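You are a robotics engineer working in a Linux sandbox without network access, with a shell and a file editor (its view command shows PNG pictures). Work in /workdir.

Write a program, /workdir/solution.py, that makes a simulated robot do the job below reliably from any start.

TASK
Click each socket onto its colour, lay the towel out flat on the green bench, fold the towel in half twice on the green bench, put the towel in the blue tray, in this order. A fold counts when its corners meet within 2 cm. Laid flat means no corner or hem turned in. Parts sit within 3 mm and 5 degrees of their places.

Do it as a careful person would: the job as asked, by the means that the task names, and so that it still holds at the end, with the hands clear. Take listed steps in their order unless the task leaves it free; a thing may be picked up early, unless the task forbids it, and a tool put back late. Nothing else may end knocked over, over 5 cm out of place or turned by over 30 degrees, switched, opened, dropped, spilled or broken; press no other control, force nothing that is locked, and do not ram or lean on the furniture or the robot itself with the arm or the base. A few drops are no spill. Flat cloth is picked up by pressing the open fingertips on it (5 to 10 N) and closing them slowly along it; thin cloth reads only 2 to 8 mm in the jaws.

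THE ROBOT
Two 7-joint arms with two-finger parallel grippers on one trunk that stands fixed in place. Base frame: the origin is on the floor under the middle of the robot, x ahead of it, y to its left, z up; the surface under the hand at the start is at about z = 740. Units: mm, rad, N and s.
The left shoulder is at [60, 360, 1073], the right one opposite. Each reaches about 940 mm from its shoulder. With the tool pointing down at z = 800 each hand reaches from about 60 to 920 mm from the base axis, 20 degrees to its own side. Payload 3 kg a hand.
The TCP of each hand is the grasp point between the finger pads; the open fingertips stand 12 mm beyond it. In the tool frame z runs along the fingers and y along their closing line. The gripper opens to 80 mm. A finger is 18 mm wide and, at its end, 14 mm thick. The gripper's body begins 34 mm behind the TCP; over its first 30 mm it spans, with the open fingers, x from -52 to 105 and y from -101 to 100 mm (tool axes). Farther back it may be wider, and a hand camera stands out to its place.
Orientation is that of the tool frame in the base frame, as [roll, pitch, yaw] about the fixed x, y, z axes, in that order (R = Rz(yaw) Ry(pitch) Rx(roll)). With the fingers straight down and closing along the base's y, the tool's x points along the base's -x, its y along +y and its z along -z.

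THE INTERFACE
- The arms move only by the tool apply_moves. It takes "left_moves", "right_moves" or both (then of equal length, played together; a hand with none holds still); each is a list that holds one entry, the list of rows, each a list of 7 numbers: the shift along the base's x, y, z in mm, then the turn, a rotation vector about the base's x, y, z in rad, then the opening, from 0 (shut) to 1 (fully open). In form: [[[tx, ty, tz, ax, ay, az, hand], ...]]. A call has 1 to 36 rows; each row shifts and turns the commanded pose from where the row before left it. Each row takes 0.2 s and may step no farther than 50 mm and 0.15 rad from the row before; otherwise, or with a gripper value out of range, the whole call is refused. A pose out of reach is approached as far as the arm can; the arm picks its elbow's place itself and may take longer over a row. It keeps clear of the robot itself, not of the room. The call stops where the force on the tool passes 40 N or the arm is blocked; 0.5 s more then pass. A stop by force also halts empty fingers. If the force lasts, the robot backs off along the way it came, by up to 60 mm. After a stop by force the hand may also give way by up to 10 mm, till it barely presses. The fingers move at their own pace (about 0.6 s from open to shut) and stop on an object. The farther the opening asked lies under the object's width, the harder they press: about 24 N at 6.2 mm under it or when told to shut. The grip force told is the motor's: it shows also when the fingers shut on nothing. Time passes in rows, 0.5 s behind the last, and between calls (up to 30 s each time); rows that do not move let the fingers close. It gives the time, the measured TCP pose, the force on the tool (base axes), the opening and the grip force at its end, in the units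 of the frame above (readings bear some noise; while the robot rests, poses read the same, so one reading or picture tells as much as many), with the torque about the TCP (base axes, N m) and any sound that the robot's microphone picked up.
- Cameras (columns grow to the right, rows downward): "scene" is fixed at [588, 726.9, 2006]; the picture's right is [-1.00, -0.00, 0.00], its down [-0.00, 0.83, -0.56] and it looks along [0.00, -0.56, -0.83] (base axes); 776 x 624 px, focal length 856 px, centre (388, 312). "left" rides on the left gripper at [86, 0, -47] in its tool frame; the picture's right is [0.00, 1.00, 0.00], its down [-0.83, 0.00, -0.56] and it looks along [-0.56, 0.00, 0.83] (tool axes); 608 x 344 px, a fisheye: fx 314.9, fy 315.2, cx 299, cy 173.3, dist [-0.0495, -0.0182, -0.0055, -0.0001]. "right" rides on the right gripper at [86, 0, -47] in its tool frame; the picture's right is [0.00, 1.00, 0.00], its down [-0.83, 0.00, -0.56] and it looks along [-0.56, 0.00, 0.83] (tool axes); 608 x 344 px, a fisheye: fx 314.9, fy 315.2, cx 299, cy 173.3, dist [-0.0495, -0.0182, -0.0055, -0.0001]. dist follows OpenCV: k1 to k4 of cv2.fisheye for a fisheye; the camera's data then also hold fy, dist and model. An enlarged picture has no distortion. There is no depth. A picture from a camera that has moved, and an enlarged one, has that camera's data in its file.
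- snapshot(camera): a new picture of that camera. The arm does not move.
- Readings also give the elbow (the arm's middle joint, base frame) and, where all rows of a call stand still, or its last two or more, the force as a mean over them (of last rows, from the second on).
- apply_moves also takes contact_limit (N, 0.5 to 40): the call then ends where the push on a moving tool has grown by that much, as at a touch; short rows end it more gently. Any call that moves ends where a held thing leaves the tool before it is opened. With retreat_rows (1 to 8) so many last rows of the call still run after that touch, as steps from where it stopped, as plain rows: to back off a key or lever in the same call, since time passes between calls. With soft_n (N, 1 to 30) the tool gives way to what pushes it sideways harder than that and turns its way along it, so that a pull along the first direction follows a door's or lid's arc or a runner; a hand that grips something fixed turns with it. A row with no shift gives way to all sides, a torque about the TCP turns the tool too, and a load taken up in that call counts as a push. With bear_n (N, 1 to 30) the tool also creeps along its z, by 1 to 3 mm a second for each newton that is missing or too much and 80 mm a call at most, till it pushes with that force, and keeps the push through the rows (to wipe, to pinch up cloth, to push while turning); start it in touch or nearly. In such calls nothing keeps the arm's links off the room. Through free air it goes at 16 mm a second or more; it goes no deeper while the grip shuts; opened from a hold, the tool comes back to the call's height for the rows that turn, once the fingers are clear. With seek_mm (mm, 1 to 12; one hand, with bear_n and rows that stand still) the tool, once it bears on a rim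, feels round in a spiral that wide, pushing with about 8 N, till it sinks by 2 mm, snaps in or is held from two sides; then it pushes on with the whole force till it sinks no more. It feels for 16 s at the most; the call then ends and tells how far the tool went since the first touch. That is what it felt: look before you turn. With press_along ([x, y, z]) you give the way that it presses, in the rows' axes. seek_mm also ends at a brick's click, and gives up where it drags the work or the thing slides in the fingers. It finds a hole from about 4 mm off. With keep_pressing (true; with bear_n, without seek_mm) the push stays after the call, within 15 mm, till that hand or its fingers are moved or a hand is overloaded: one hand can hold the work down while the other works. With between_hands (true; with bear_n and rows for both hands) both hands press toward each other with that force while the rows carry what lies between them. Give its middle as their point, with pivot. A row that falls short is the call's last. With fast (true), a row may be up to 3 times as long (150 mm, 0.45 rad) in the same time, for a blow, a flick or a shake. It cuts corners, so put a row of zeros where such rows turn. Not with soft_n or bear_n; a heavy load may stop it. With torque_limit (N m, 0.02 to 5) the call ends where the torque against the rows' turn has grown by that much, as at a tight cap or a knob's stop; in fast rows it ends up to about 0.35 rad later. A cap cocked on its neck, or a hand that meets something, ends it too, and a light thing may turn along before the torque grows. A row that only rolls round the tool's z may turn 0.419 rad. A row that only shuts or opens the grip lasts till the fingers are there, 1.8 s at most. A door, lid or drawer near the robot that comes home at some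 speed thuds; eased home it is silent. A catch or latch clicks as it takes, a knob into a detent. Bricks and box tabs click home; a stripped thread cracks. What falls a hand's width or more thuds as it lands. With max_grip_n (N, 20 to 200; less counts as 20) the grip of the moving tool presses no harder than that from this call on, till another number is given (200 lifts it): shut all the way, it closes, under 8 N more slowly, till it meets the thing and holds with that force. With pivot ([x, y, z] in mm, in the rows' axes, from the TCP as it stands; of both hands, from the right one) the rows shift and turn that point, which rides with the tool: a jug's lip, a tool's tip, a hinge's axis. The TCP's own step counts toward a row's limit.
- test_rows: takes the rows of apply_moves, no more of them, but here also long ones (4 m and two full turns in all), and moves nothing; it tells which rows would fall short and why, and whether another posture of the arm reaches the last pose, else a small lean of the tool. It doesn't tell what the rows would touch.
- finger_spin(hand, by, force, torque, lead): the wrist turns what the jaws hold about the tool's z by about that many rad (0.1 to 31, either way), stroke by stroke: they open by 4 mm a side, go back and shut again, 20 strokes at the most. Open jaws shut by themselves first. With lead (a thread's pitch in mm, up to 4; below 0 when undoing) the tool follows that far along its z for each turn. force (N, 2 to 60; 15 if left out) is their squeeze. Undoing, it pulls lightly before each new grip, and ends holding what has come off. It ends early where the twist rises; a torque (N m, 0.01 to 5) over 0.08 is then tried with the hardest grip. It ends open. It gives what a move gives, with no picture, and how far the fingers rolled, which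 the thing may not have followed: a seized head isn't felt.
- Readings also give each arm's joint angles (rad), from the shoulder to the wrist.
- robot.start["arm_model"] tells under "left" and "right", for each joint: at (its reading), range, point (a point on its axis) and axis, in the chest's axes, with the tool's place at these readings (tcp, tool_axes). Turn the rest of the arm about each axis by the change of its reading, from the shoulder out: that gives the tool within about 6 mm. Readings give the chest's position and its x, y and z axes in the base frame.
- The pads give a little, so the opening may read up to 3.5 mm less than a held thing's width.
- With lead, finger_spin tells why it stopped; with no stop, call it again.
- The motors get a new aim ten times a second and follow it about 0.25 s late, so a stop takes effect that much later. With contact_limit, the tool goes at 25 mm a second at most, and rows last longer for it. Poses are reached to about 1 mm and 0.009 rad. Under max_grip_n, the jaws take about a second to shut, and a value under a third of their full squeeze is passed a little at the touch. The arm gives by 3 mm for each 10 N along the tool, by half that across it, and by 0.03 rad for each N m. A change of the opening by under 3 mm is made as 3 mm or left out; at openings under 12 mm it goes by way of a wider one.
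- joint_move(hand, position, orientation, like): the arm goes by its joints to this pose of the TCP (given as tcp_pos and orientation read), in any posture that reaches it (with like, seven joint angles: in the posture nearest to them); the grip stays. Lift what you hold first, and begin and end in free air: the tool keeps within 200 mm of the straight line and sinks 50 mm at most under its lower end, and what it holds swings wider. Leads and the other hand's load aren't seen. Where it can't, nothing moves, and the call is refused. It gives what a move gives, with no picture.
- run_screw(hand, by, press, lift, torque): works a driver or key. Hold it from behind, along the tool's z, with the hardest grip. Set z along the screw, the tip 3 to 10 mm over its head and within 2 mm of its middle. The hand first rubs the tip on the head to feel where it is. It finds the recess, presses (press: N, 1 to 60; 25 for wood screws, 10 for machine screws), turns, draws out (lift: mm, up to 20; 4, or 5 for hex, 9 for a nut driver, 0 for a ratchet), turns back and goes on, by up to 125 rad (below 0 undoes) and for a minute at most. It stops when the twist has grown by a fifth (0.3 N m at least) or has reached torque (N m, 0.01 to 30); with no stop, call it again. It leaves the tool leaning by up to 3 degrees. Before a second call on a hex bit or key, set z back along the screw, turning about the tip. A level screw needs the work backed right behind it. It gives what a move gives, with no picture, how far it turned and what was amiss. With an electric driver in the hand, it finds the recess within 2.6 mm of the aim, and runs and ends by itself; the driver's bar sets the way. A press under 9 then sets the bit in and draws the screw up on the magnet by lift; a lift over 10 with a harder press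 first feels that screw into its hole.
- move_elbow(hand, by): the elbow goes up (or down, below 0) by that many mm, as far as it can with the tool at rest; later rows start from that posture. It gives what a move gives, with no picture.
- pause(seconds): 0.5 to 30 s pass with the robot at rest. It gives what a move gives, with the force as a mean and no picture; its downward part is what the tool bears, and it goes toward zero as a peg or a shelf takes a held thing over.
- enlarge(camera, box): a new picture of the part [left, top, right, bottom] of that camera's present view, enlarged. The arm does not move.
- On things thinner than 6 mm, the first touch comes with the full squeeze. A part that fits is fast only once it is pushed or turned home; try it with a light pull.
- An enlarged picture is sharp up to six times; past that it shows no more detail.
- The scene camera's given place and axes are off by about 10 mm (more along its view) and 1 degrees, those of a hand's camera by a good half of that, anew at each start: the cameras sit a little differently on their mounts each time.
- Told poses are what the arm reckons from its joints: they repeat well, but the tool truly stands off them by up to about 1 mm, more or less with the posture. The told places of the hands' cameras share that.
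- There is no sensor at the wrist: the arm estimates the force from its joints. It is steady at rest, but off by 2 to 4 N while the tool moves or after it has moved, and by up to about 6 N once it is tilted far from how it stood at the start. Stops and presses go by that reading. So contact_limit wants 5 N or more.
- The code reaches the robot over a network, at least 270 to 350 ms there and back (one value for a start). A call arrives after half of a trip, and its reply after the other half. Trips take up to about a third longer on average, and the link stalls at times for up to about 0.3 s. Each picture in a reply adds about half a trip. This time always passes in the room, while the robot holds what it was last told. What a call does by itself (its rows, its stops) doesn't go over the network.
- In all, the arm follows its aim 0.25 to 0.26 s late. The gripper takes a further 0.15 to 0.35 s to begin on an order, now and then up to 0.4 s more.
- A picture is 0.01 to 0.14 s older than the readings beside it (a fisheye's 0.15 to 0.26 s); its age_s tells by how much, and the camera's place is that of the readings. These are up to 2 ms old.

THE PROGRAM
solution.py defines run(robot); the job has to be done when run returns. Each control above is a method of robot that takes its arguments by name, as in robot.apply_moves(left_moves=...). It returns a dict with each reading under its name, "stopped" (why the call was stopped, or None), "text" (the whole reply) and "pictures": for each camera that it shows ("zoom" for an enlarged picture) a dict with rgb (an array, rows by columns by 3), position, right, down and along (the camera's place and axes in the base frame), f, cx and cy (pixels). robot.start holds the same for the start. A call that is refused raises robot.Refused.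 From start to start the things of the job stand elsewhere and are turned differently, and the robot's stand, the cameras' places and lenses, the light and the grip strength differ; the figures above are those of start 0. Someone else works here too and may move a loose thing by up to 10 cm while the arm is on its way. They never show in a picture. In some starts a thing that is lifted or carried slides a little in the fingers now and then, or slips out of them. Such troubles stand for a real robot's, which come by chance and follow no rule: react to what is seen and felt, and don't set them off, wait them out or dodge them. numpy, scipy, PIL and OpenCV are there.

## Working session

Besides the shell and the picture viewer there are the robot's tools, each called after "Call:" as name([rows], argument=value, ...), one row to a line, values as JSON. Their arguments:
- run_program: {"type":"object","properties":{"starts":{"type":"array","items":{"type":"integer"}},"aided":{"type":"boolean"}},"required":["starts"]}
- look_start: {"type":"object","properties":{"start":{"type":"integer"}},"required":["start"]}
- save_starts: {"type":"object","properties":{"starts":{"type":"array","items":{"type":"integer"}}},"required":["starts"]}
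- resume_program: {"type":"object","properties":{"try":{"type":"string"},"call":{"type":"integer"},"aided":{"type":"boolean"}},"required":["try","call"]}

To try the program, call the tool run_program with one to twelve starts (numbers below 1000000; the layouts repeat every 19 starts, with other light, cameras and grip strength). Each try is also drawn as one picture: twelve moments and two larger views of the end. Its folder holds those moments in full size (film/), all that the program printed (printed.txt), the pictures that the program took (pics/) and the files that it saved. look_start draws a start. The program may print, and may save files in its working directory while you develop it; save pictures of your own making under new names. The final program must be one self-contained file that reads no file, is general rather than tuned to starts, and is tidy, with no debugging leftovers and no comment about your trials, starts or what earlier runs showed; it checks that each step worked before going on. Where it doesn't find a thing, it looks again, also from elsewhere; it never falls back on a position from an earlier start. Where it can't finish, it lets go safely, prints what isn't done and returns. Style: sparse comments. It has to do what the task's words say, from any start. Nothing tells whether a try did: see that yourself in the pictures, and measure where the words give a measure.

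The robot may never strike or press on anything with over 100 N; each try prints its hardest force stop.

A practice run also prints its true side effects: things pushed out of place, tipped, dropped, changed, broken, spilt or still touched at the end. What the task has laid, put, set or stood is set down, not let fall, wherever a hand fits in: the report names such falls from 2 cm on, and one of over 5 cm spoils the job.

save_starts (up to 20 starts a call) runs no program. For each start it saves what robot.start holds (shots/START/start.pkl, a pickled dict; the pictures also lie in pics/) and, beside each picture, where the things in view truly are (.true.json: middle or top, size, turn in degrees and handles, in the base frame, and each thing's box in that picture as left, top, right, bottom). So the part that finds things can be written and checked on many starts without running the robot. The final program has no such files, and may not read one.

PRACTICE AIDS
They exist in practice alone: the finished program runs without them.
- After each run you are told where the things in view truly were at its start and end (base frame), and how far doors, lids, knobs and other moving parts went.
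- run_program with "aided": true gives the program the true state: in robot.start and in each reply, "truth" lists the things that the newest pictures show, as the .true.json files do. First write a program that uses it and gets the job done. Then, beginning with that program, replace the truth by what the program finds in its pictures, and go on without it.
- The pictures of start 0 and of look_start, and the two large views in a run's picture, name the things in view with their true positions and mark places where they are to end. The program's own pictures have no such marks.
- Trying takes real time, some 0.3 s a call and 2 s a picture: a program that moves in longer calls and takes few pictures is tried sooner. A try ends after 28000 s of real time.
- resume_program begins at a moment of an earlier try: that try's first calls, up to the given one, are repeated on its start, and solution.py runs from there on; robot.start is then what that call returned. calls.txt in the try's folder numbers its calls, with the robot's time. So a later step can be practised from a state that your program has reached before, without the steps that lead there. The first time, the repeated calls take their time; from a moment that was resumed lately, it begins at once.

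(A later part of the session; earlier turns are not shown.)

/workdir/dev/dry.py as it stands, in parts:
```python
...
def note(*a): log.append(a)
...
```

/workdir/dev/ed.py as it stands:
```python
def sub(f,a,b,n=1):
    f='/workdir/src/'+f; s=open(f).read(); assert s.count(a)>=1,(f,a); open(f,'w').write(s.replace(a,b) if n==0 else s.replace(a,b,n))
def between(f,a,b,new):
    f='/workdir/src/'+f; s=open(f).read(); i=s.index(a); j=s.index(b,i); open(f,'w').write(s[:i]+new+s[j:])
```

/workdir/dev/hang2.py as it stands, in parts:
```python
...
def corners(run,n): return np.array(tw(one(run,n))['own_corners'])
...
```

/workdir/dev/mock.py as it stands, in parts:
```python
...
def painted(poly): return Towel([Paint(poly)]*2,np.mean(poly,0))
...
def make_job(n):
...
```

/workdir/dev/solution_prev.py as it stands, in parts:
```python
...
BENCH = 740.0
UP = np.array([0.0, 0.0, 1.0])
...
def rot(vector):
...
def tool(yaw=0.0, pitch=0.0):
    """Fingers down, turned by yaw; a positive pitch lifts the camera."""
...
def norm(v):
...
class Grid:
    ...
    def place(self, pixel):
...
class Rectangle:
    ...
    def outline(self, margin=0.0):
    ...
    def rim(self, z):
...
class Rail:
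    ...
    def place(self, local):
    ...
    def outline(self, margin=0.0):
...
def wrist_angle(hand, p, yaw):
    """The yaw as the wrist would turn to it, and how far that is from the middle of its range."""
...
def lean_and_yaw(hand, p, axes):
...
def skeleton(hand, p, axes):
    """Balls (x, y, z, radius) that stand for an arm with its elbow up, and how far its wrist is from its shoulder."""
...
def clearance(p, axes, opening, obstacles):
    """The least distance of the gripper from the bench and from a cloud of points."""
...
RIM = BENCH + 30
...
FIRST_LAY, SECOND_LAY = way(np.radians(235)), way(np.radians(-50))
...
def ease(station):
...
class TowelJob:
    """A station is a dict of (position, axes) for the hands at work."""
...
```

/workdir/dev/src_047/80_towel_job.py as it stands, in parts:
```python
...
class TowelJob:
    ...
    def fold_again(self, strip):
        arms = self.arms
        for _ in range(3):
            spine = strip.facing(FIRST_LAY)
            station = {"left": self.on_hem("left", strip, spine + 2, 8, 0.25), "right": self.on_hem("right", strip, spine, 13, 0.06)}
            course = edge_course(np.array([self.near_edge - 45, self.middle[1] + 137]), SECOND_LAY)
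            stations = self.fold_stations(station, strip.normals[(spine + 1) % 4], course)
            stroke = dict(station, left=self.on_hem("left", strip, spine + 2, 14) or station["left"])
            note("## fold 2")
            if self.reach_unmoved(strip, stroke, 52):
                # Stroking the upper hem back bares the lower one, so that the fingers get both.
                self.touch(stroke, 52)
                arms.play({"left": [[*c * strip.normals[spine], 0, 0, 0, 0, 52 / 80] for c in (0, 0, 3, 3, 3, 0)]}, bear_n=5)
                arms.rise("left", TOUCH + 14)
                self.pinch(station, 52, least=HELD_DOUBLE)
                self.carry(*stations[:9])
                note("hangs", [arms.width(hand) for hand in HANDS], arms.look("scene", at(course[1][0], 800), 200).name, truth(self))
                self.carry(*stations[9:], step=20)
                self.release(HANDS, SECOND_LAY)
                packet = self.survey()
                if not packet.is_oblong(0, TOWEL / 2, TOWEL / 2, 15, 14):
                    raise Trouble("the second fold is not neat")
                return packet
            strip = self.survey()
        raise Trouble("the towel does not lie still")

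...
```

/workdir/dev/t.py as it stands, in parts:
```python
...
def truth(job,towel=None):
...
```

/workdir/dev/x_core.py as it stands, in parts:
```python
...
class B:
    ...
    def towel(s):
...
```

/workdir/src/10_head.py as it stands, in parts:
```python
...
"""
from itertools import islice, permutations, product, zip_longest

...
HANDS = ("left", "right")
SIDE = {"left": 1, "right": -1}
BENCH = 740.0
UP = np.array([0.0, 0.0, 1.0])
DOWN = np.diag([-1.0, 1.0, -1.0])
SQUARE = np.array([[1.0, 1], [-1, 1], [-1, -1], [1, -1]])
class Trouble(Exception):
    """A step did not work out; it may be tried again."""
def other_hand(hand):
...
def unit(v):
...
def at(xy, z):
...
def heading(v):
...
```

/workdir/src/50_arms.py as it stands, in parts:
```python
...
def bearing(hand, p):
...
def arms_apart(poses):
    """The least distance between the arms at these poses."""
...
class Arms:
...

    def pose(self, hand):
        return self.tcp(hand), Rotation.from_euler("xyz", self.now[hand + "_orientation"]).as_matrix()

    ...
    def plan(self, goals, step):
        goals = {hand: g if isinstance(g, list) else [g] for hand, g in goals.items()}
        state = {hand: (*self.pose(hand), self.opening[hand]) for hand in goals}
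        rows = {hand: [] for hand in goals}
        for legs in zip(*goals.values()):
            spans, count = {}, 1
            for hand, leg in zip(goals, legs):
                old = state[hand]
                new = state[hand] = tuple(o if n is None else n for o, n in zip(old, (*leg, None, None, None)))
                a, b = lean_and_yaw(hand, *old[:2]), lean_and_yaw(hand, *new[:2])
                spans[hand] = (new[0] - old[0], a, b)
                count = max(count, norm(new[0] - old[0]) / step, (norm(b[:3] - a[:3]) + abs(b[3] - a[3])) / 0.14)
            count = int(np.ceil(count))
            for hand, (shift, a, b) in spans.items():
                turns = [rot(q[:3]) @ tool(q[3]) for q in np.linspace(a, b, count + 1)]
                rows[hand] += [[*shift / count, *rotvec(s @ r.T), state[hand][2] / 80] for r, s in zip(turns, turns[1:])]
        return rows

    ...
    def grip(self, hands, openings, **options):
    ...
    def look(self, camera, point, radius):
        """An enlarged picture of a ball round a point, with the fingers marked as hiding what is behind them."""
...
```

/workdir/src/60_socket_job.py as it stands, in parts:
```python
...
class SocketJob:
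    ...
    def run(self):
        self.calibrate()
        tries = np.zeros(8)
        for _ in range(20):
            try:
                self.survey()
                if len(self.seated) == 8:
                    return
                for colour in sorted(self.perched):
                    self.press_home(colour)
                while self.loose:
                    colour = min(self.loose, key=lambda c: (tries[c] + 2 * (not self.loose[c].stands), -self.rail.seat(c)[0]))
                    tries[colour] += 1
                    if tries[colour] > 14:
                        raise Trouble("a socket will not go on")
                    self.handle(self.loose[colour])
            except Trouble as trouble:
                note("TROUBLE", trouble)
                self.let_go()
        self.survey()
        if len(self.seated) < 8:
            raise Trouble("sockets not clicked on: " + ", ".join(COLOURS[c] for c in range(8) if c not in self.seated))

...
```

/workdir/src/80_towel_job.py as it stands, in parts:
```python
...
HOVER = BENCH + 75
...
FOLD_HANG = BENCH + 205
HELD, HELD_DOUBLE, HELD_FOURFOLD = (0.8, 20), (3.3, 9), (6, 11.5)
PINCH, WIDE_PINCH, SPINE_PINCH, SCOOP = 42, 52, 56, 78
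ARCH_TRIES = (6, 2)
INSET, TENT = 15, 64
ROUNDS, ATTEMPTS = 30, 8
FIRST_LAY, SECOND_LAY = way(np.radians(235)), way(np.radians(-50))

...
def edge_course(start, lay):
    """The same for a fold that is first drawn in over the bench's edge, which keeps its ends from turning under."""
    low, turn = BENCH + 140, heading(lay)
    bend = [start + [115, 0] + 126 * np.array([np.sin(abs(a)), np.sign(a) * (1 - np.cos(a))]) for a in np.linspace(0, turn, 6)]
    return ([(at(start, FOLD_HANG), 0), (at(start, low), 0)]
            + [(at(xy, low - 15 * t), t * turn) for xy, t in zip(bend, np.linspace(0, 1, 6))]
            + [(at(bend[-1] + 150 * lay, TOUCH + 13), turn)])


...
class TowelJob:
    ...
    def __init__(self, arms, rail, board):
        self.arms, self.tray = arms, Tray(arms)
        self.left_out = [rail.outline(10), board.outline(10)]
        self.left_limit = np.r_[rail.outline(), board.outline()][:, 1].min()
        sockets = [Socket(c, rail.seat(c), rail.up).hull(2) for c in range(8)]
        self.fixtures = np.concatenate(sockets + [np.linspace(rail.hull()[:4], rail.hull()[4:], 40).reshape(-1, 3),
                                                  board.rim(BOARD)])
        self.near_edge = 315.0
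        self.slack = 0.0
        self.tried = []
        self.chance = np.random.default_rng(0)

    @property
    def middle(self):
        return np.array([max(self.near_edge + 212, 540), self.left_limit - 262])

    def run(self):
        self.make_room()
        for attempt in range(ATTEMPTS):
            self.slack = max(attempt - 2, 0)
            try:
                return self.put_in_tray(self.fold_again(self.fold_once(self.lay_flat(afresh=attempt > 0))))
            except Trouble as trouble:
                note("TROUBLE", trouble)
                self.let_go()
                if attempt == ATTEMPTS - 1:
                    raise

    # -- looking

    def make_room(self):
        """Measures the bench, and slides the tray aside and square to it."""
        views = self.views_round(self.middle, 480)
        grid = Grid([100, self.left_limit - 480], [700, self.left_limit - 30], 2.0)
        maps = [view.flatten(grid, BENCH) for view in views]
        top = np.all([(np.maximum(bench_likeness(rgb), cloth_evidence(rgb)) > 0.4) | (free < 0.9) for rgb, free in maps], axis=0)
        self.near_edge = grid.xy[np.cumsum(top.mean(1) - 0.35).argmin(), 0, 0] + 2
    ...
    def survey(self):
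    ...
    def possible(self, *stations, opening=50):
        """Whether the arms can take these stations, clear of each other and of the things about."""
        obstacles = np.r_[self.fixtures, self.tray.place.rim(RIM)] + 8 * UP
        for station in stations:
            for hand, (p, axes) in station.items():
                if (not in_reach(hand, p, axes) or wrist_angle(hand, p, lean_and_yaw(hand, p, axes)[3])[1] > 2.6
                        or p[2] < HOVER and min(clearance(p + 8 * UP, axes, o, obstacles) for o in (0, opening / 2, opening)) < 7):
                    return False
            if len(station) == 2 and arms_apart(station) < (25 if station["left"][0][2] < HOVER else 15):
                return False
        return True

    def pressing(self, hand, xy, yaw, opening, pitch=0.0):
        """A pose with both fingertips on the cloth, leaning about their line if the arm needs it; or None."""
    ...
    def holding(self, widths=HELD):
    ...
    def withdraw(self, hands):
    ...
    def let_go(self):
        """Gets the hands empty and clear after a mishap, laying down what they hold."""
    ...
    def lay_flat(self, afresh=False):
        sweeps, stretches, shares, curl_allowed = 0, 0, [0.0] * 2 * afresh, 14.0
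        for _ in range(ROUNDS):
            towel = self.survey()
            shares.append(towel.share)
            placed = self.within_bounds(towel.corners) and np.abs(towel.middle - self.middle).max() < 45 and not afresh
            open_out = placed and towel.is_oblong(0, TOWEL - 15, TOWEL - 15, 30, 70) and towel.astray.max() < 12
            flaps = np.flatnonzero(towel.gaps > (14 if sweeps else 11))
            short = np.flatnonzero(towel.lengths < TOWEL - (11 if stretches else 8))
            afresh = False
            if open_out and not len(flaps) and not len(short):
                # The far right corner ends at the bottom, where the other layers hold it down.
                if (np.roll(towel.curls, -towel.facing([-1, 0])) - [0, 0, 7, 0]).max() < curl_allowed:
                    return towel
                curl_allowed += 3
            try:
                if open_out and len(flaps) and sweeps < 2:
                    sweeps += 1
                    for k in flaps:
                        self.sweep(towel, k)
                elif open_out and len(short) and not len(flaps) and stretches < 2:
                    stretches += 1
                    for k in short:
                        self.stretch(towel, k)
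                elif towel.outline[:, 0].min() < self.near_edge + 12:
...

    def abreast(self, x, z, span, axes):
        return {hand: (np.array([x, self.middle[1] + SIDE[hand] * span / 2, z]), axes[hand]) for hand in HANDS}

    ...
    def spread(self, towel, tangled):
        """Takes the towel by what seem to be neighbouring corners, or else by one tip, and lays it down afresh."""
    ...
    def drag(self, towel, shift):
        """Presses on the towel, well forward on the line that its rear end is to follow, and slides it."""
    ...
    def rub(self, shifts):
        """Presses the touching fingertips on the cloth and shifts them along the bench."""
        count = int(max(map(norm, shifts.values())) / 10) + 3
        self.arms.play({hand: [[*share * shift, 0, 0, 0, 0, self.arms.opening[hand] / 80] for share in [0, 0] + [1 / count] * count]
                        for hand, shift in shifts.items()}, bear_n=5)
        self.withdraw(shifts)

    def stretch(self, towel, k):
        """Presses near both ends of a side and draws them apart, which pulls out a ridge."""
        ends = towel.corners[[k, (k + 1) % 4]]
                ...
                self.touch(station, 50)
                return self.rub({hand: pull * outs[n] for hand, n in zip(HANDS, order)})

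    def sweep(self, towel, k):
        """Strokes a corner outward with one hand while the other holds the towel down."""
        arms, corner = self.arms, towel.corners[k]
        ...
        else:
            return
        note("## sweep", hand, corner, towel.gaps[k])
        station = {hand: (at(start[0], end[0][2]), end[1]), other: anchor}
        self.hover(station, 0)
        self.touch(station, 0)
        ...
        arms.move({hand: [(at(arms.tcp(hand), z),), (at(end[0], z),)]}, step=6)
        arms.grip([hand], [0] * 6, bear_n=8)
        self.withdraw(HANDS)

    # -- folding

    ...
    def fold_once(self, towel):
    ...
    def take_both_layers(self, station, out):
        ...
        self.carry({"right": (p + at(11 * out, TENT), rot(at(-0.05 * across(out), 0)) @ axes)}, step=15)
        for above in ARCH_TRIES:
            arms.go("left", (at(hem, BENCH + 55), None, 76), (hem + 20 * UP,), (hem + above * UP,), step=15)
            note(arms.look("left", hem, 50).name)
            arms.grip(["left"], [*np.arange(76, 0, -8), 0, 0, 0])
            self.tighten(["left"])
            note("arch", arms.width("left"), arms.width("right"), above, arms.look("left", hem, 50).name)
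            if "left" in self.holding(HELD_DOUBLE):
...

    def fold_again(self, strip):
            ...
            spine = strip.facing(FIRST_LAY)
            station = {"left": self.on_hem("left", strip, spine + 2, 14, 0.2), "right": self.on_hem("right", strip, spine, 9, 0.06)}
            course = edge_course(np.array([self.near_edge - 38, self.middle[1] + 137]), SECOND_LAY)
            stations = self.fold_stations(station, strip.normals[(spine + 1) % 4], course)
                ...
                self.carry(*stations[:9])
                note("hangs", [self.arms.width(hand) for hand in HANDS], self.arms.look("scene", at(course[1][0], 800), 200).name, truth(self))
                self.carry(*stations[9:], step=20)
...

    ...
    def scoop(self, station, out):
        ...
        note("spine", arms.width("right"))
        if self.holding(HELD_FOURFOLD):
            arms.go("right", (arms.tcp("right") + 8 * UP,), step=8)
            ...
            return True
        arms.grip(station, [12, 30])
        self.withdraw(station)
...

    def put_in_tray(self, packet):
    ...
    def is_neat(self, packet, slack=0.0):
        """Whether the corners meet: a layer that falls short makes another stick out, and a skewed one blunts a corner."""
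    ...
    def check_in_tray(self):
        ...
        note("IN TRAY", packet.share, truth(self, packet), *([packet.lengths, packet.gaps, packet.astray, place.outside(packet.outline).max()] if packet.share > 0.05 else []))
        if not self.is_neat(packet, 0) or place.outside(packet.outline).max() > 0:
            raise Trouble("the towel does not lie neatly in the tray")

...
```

```bash
cd /workdir; cp -r src src_bak_ctx9; cat > /tmp/e.py <<'EOF'
exec(open('/workdir/dev/ed.py').read())
f='80_towel_job.py'
between(f,"HELD, HELD_DOUBLE","INSET, TENT",'''HELD, HELD_DOUBLE, HELD_PACKET = (0.8, 24), (3.3, 9), (2.5, 24)
PINCH, WIDE_PINCH, SCOOP = 42, 52, 78
''')
sub(f,"(at(start, low), 0)]","(at(start, low - 30), 0)]")
sub(f,"        self.slack = 0.0\n","        self.slack = self.wariness = 0.0\n")
sub(f,'''arms_apart(station) < (25 if station["left"][0][2] < HOVER else 15):''','''arms_apart(station) < (25 + self.wariness if station["left"][0][2] < HOVER else 15):''')
between(f,"            try:\n                if open_out and len(flaps)","    def abreast",'''            try:
                touched_up = False
                if open_out and len(flaps) and sweeps < 2:
                    sweeps += 1
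                    touched_up = any([self.sweep(towel, k) for k in flaps])
                elif open_out and len(short) and not len(flaps) and stretches < 2:
                    stretches += 1
                    touched_up = any([self.stretch(towel, k) for k in short])
                if not touched_up and towel.outline[:, 0].min() < self.near_edge + 12:
                    self.drag(towel, np.array([80.0, 0]))
                elif not touched_up:
                    tangled = len(shares) > 2 and max(shares[-3:]) < 0.6
                    sweeps, stretches, shares = 0, 0, [] if tangled else shares
                    self.spread(towel, tangled)
                self.wariness = 0.0
            except Trouble as trouble:
                note("TROUBLE", trouble)
                self.wariness = min(self.wariness + 25, 50)
                self.let_go()
        raise Trouble("the towel would not lie flat")

''')
sub(f,"        for _ in range(ROUNDS):\n            towel = self.survey()","        while self.arms.clock < GIVE_UP:\n            towel = self.survey()")
sub(f,"< curl_allowed:\n                    return towel","< curl_allowed:\n                    self.wariness = 0.0\n                    return towel")
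sub(f,"ROUNDS, ATTEMPTS = 30, 8\n","")
between(f,"        for attempt in range(ATTEMPTS):","    # -- looking",'''        for attempt in count():
            self.slack = max(attempt - 2, 0)
            try:
                return self.put_in_tray(self.fold_again(self.fold_once(self.lay_flat(afresh=attempt > 0))))
            except Trouble as trouble:
                note("TROUBLE", trouble)
                self.let_go()
                if self.arms.clock > GIVE_UP:
                    raise

''')
sub(f,"                return self.rub({hand: pull * outs[n] for hand, n in zip(HANDS, order)})","                self.rub({hand: pull * outs[n] for hand, n in zip(HANDS, order)})\n                return True\n        return False")
sub(f,"which pulls out a ridge.","which pulls out a ridge; tells whether it could.")
between(f,'        """Strokes a corner outward','        note("## sweep"','''        """Strokes a corner outward with one hand while the other holds the towel down; tells whether it could."""
        arms, corner = self.arms, towel.corners[k]
        out = unit(towel.normals[k] + towel.normals[k - 1])
        for short, hand in product((8, 25), sorted(HANDS, key=lambda h: -SIDE[h] * out[1])):
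            other = other_hand(hand)
            start = corner - (2 * towel.gaps[k] + 25) * out
            ends = [self.pressing(hand, corner - short * out, yaw, 10) for yaw in (heading(out), heading(-out), bearing(hand, corner))]
            anchors = [self.pressing(other, towel.middle - 40 * out + [0, aside * SIDE[other]], 0, 10) for aside in (0, 50, 100, 130)]
            plans = (({hand: (at(start, end[0][2]), end[1]), other: anchor}, end) for anchor, end in product(anchors, ends) if end and anchor)
            station, end = next((plan for plan in plans if self.possible(plan[0], opening=10)
                                 and min(arms_apart(plan[0]), arms_apart({**plan[0], hand: plan[1]})) > 60 + self.wariness), (None, None))
            if station:
                break
        else:
            return False
''')
sub(f,"        station = {hand: (at(start[0], end[0][2]), end[1]), other: anchor}\n","")
sub(f,"        arms.grip([hand], [0] * 6, bear_n=8)\n        self.withdraw(HANDS)\n","        arms.grip([hand], [0] * 6, bear_n=8)\n        self.withdraw(HANDS)\n        return True\n")
sub(f,"SPINE_PINCH","WIDE_PINCH",0)
sub(f,"for above in ARCH_TRIES:","for above in (5, 2):")
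sub(f,'''            note(arms.look("left", hem, 50).name)\n''',"")
sub(f,''', above, arms.look("left", hem, 50).name)''',", above)")
sub(f,'''self.arms.look("scene", at(course[1][0], 800), 200).name, truth(self))''',"truth(self))")
sub(f,"strip, spine, 9, 0.06)","strip, spine, 13, 0.06)")
sub(f,"self.near_edge - 38","self.near_edge - 48")
between(f,"        if self.holding(HELD_FOURFOLD):","        arms.grip(station, [12, 30])",'''        if self.holding(HELD_PACKET):
            return True
''')
sub(f,"        count = int(max(map(norm, shifts.values())) / 10) + 3\n","        rows = int(max(map(norm, shifts.values())) / 10) + 3\n")
sub(f,"[1 / count] * count]","[1 / rows] * rows]")
sub(f,"        if not self.is_neat(packet, 0) or","        if not self.is_neat(packet, 5) or")
sub('10_head.py',"import islice,","import count, islice,")
sub('10_head.py',"BENCH = 740.0\n","BENCH = 740.0\nGIVE_UP = 3000.0\n")
sub('50_arms.py',"    def pose(self, hand):","    @property\n    def clock(self):\n        return self.now[\"clock\"]\n\n    def pose(self, hand):")
sub('50_arms.py',"spans, count = {}, 1","spans, steps = {}, 1")
sub('50_arms.py',"count = max(count, norm","steps = max(steps, norm")
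sub('50_arms.py',"count = int(np.ceil(count))","steps = int(np.ceil(steps))")
sub('50_arms.py',"count + 1)]","steps + 1)]")
sub('50_arms.py',"shift / count,","shift / steps,")
EOF
python3 /tmp/e.py; grep -n "count" src/*.py; sed -i 's/now\[.stopped.\]=None; s.now=now/now["stopped"]=None; s.now=now/' dev/mock.py; cat dev/ld.py | head -20; time python3 dev/dry.py 2>&1 | grep -v "no stretch" | cut -c1-150 | head -70
```

```text
src/10_head.py:5:from itertools import count, islice, permutations, product, zip_longest
src/20_view.py:128:    def peaks(self, score, count, apart):
src/20_view.py:130:        while len(found) < count and score.max() > 0:
src/60_socket_job.py:197:        """Notes the best match round these spots; places that have proved wrong count for less."""
src/80_towel_job.py:63:        for attempt in count():
import pickle,glob,os,sys,time
for f in sorted(glob.glob('/workdir/src/[0-9]*.py')): exec(compile(open(f).read(),f,'exec'))
def note(*a): print(*a)
np.set_printoptions(precision=2,suppress=True,linewidth=170)
def load(pat,mounts=None):
    out=[]
    for f in sorted(glob.glob('/workdir/runs/'+pat+'.pkl')):
        d=pickle.load(open(f,'rb'))
        if isinstance(d,dict):
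            pic=d['pic']; pic['rgb']=cv2.imdecode(pic['rgb'],1); v=View(pic,d['camera'],mounts[d['camera']] if mounts else d['mount']); v.truth=d['truth']; v.now=d['now']
            v.free=np.unpackbits(d['free'])[:v.free.size].reshape(v.free.shape).astype(np.float32)
        else:
            pic,tr=d[:2]; cam='right' if ('R' in os.path.basename(f)) else 'left'
            v=View(pic,cam,mounts[cam] if mounts else np.zeros(6)); v.truth=tr
        v.name=f; out.append(v)
    return out
def montage(ims,cols,size,out='/workdir/dev/v.png'):
    ims=[cv2.resize(np.uint8(np.clip(i,0,255)),None,fx=size/max(i.shape[:2]),fy=size/max(i.shape[:2]),interpolation=cv2.INTER_AREA) for i in ims]
    H=max(i.shape[0] for i in ims); W=max(i.shape[1] for i in ims)
    M=np.zeros((-(-len(ims)//cols)*H,cols*W,3),np.uint8)
layout 0 [ 540.  -186.6] 260.0 75 [ 560.  -569.6]
layout 1 [ 540.  -222.6] 260.0 39 [ 560.  -605.6]
layout 2 [ 540.   -239.92] 260.0 22 [ 560.   -622.92]
layout 3 [ 540. -182.] 260.0 80 [ 560. -565.]
layout 4 [572.   -59.77] 360.0 202 [ 592.   -442.77]
layout 5 [ 572.   -145.88] 360.0 116 [ 592.   -528.88]
layout 6 [ 540.   -173.74] 310.0 88 [ 560.   -556.74]
layout 7 [ 572.   -158.05] 360.0 104 [ 592.   -541.05]
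layout 8 [ 540.   -134.64] 310.0 127 [ 560.   -517.64]
layout 9 [ 540. -132.] 310.0 130 [ 560. -515.]
layout 10 [ 540.   -207.17] 260.0 55 [ 560.   -590.17]
layout 11 [ 540.   -189.29] 310.0 73 [ 560.   -572.29]
layout 12 [572. -32.] 360.0 230 [ 592. -415.]
layout 13 [572.   -33.88] 360.0 228 [ 592.   -416.88]
layout 14 [ 540. -169.] 260.0 93 [ 560. -552.]
   TROUBLE (0, 0) the towel lies where it cannot be folded ['pinched']
   TROUBLE (20, 0) the towel lies where it cannot be folded ['pinched']
   TROUBLE (-20, 0) the towel lies where it cannot be folded ['pinched']
layout 15 [ 540.   -129.88] 310.0 132 [ 560.   -512.88]
layout 16 [540.   -99.28] 260.0 163 [ 560.   -482.28]
layout 17 [540.   -47.88] 310.0 214 [ 560.   -430.88]
layout 18 [ 540. -182.] 260.0 80 [ 560. -565.]
real	1m55.087s
user	1m54.602s
sys	0m0.459s
```

```bash
cd /workdir; cat > /tmp/d.py <<'EOF'
exec(open('/workdir/dev/mock.py').read())
def note(*a): pass
P=TowelJob.possible
def pos(self,*st,opening=50):
    r=P(self,*st,opening=opening)
    if not r and len(st)>3:
        for i,s in enumerate(st):
            if not P(self,s,opening=opening):
                obstacles = np.r_[self.fixtures, self.tray.place.rim(RIM)] + 8 * UP
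                print('  ',i,len(st),[(h,p.round(),round(skeleton(h,p,a)[1]),round(wrist_angle(h,p,lean_and_yaw(h,p,a)[3])[1],2),round(clearance(p+8*UP,a,50,obstacles))) for h,(p,a) in s.items()],round(arms_apart(s)))
    return r
TowelJob.possible=pos
for n in range(19):
  for de in (0,-8):
    job=make_job(n); job.near_edge+=de; job.survey=lambda:None; job.reach_unmoved=lambda *a:True
    job.take_both_layers=job.carry=job.release=lambda *a,**k:None
    for off,ang in (((0,0),0),((15,15),0.08),((-15,-15),-0.08)):
        S=painted(Rectangle(np.array([max(job.near_edge+222,490),job.left_limit-240])+off,heading(FIRST_LAY)+ang,[93,187]).outline())
        try: job.fold_again(S)
        except Trouble as e: print(n,de,off,e)
EOF
python3 /tmp/d.py | cut -c1-200 | head -50
```

```text
   5 10 [('left', array([212.,  49., 850.]), 253, np.float64(0.34), 87), ('right', array([ 212., -113.,  850.]), 255, np.float64(0.23), 99)] 14
14 0 (0, 0) the towel lies where it cannot be folded
   5 10 [('left', array([212.,  50., 850.]), 253, np.float64(0.33), 87), ('right', array([ 212., -114.,  850.]), 255, np.float64(0.24), 99)] 14
14 0 (15, 15) the towel lies where it cannot be folded
   5 10 [('left', array([212.,  50., 850.]), 253, np.float64(0.33), 87), ('right', array([ 212., -114.,  850.]), 255, np.float64(0.24), 99)] 14
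14 0 (-15, -15) the towel lies where it cannot be folded
   5 10 [('left', array([204.,  49., 850.]), 249, np.float64(0.36), 89), ('right', array([ 204., -113.,  850.]), 251, np.float64(0.26), 99)] 13
14 -8 (0, 0) the towel lies where it cannot be folded
   5 10 [('left', array([204.,  50., 850.]), 249, np.float64(0.35), 89), ('right', array([ 204., -114.,  850.]), 251, np.float64(0.26), 99)] 13
14 -8 (15, 15) the towel lies where it cannot be folded
   5 10 [('left', array([204.,  50., 850.]), 249, np.float64(0.35), 89), ('right', array([ 204., -114.,  850.]), 251, np.float64(0.26), 99)] 13
14 -8 (-15, -15) the towel lies where it cannot be folded
```

```bash
cd /workdir; cat > /tmp/d.py <<'EOF'
exec(open('/workdir/dev/mock.py').read())
for x,z in ((217,880),(207,850),(207,880),(212,860)):
    print(x,z,[round(arms_apart(ease({'left':(np.array([x,y+81,z]),tool(np.pi/2+0)@np.eye(3) if 0 else rot([0.2,0,0])@tool(-np.pi/2)),'right':(np.array([x,y-81,z]),rot([-0.06,0,0])@tool(np.pi/2))}))) for y in range(-110,111,20)])
job=make_job(14); job.survey=lambda:None; job.reach_unmoved=lambda *a:True; job.possible=lambda *a,**k:True
def carry(*st,**k):
    print([round(arms_apart(ease(s))) for s in st]); s=ease(st[-1]); print({h:(p.round(),lean_and_yaw(h,p,a).round(2)) for h,(p,a) in s.items()})
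    a,b=(skeleton(h,*s[h])[0] for h in HANDS); D=np.linalg.norm(a[:, None, :3] - b[:, :3], axis=2) - a[:, 3:] - b[:, 3]; print(np.unravel_index(D.argmin(),D.shape))
job.carry=carry; job.take_both_layers=job.release=lambda *a,**k:None
job.fold_again(painted(Rectangle(np.array([max(job.near_edge+222,490),job.left_limit-240]),heading(FIRST_LAY),[93,187]).outline()))
EOF
python3 /tmp/d.py 2>&1| cut -c1-250 | head -50
```

```text
217 880 [-49, -52, -53, -46, -40, -24, -15, -24, -31, -43, -46, -46]
207 850 [-51, -55, -58, -53, -48, -33, -15, -24, -38, -44, -51, -48]
207 880 [-51, -55, -55, -53, -41, -33, -15, -24, -38, -44, -51, -48]
212 860 [-50, -54, -54, -52, -40, -33, -15, -24, -31, -44, -50, -47]
## fold 2
[87, 87, 87, 87, 81, 68, 60, 39, 14]
{'left': (array([212.,  49., 850.]), array([-0.07,  0.06,  0.  , -1.56])), 'right': (array([ 212., -113.,  850.]), array([-0.2 ,  0.16,  0.  ,  1.57]))}
(np.int64(24), np.int64(24))
hangs [79.9, 79.9] 
[87, 87, 87, 87, 87, 83, 84]
{'left': (array([ 582., -140.,  767.]), array([-0.13,  0.15,  0.  , -2.44])), 'right': (array([ 458., -244.,  767.]), array([ 0.04, -0.05,  0.  ,  0.7 ]))}
(np.int64(32), np.int64(24))
```

```bash
cd /workdir; python3 - <<'EOF'
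exec(open('/workdir/dev/ed.py').read())
sub('80_towel_job.py','< HOVER else 15):','< HOVER else 8):')
sub('60_socket_job.py','        for _ in range(20):\n            try:\n                self.survey()','        for _ in range(20):\n            if self.arms.clock > GIVE_UP / 2:\n                break\n            try:\n                self.survey()')
EOF
cat > dev/x40.py <<'EOF'
HARD_CAP=1250
_cit=TowelJob.check_in_tray
def _cit2(self):
    try: _cit(self)
    finally: note('TRAYLOOK',self.arms.look('right',at(self.tray.place.middle,BENCH),150).name)
_tj=TowelJob.run
def _tj2(self):
    note('SOCKETS done',self.arms.clock); _tj(self); note('END',truth(self))
TowelJob.run=_tj2
EOF
cat dev/xt.py dev/x40.py > dev/t.py; dev/build.sh dev/t.py
```

```text
2137 solution.py
```

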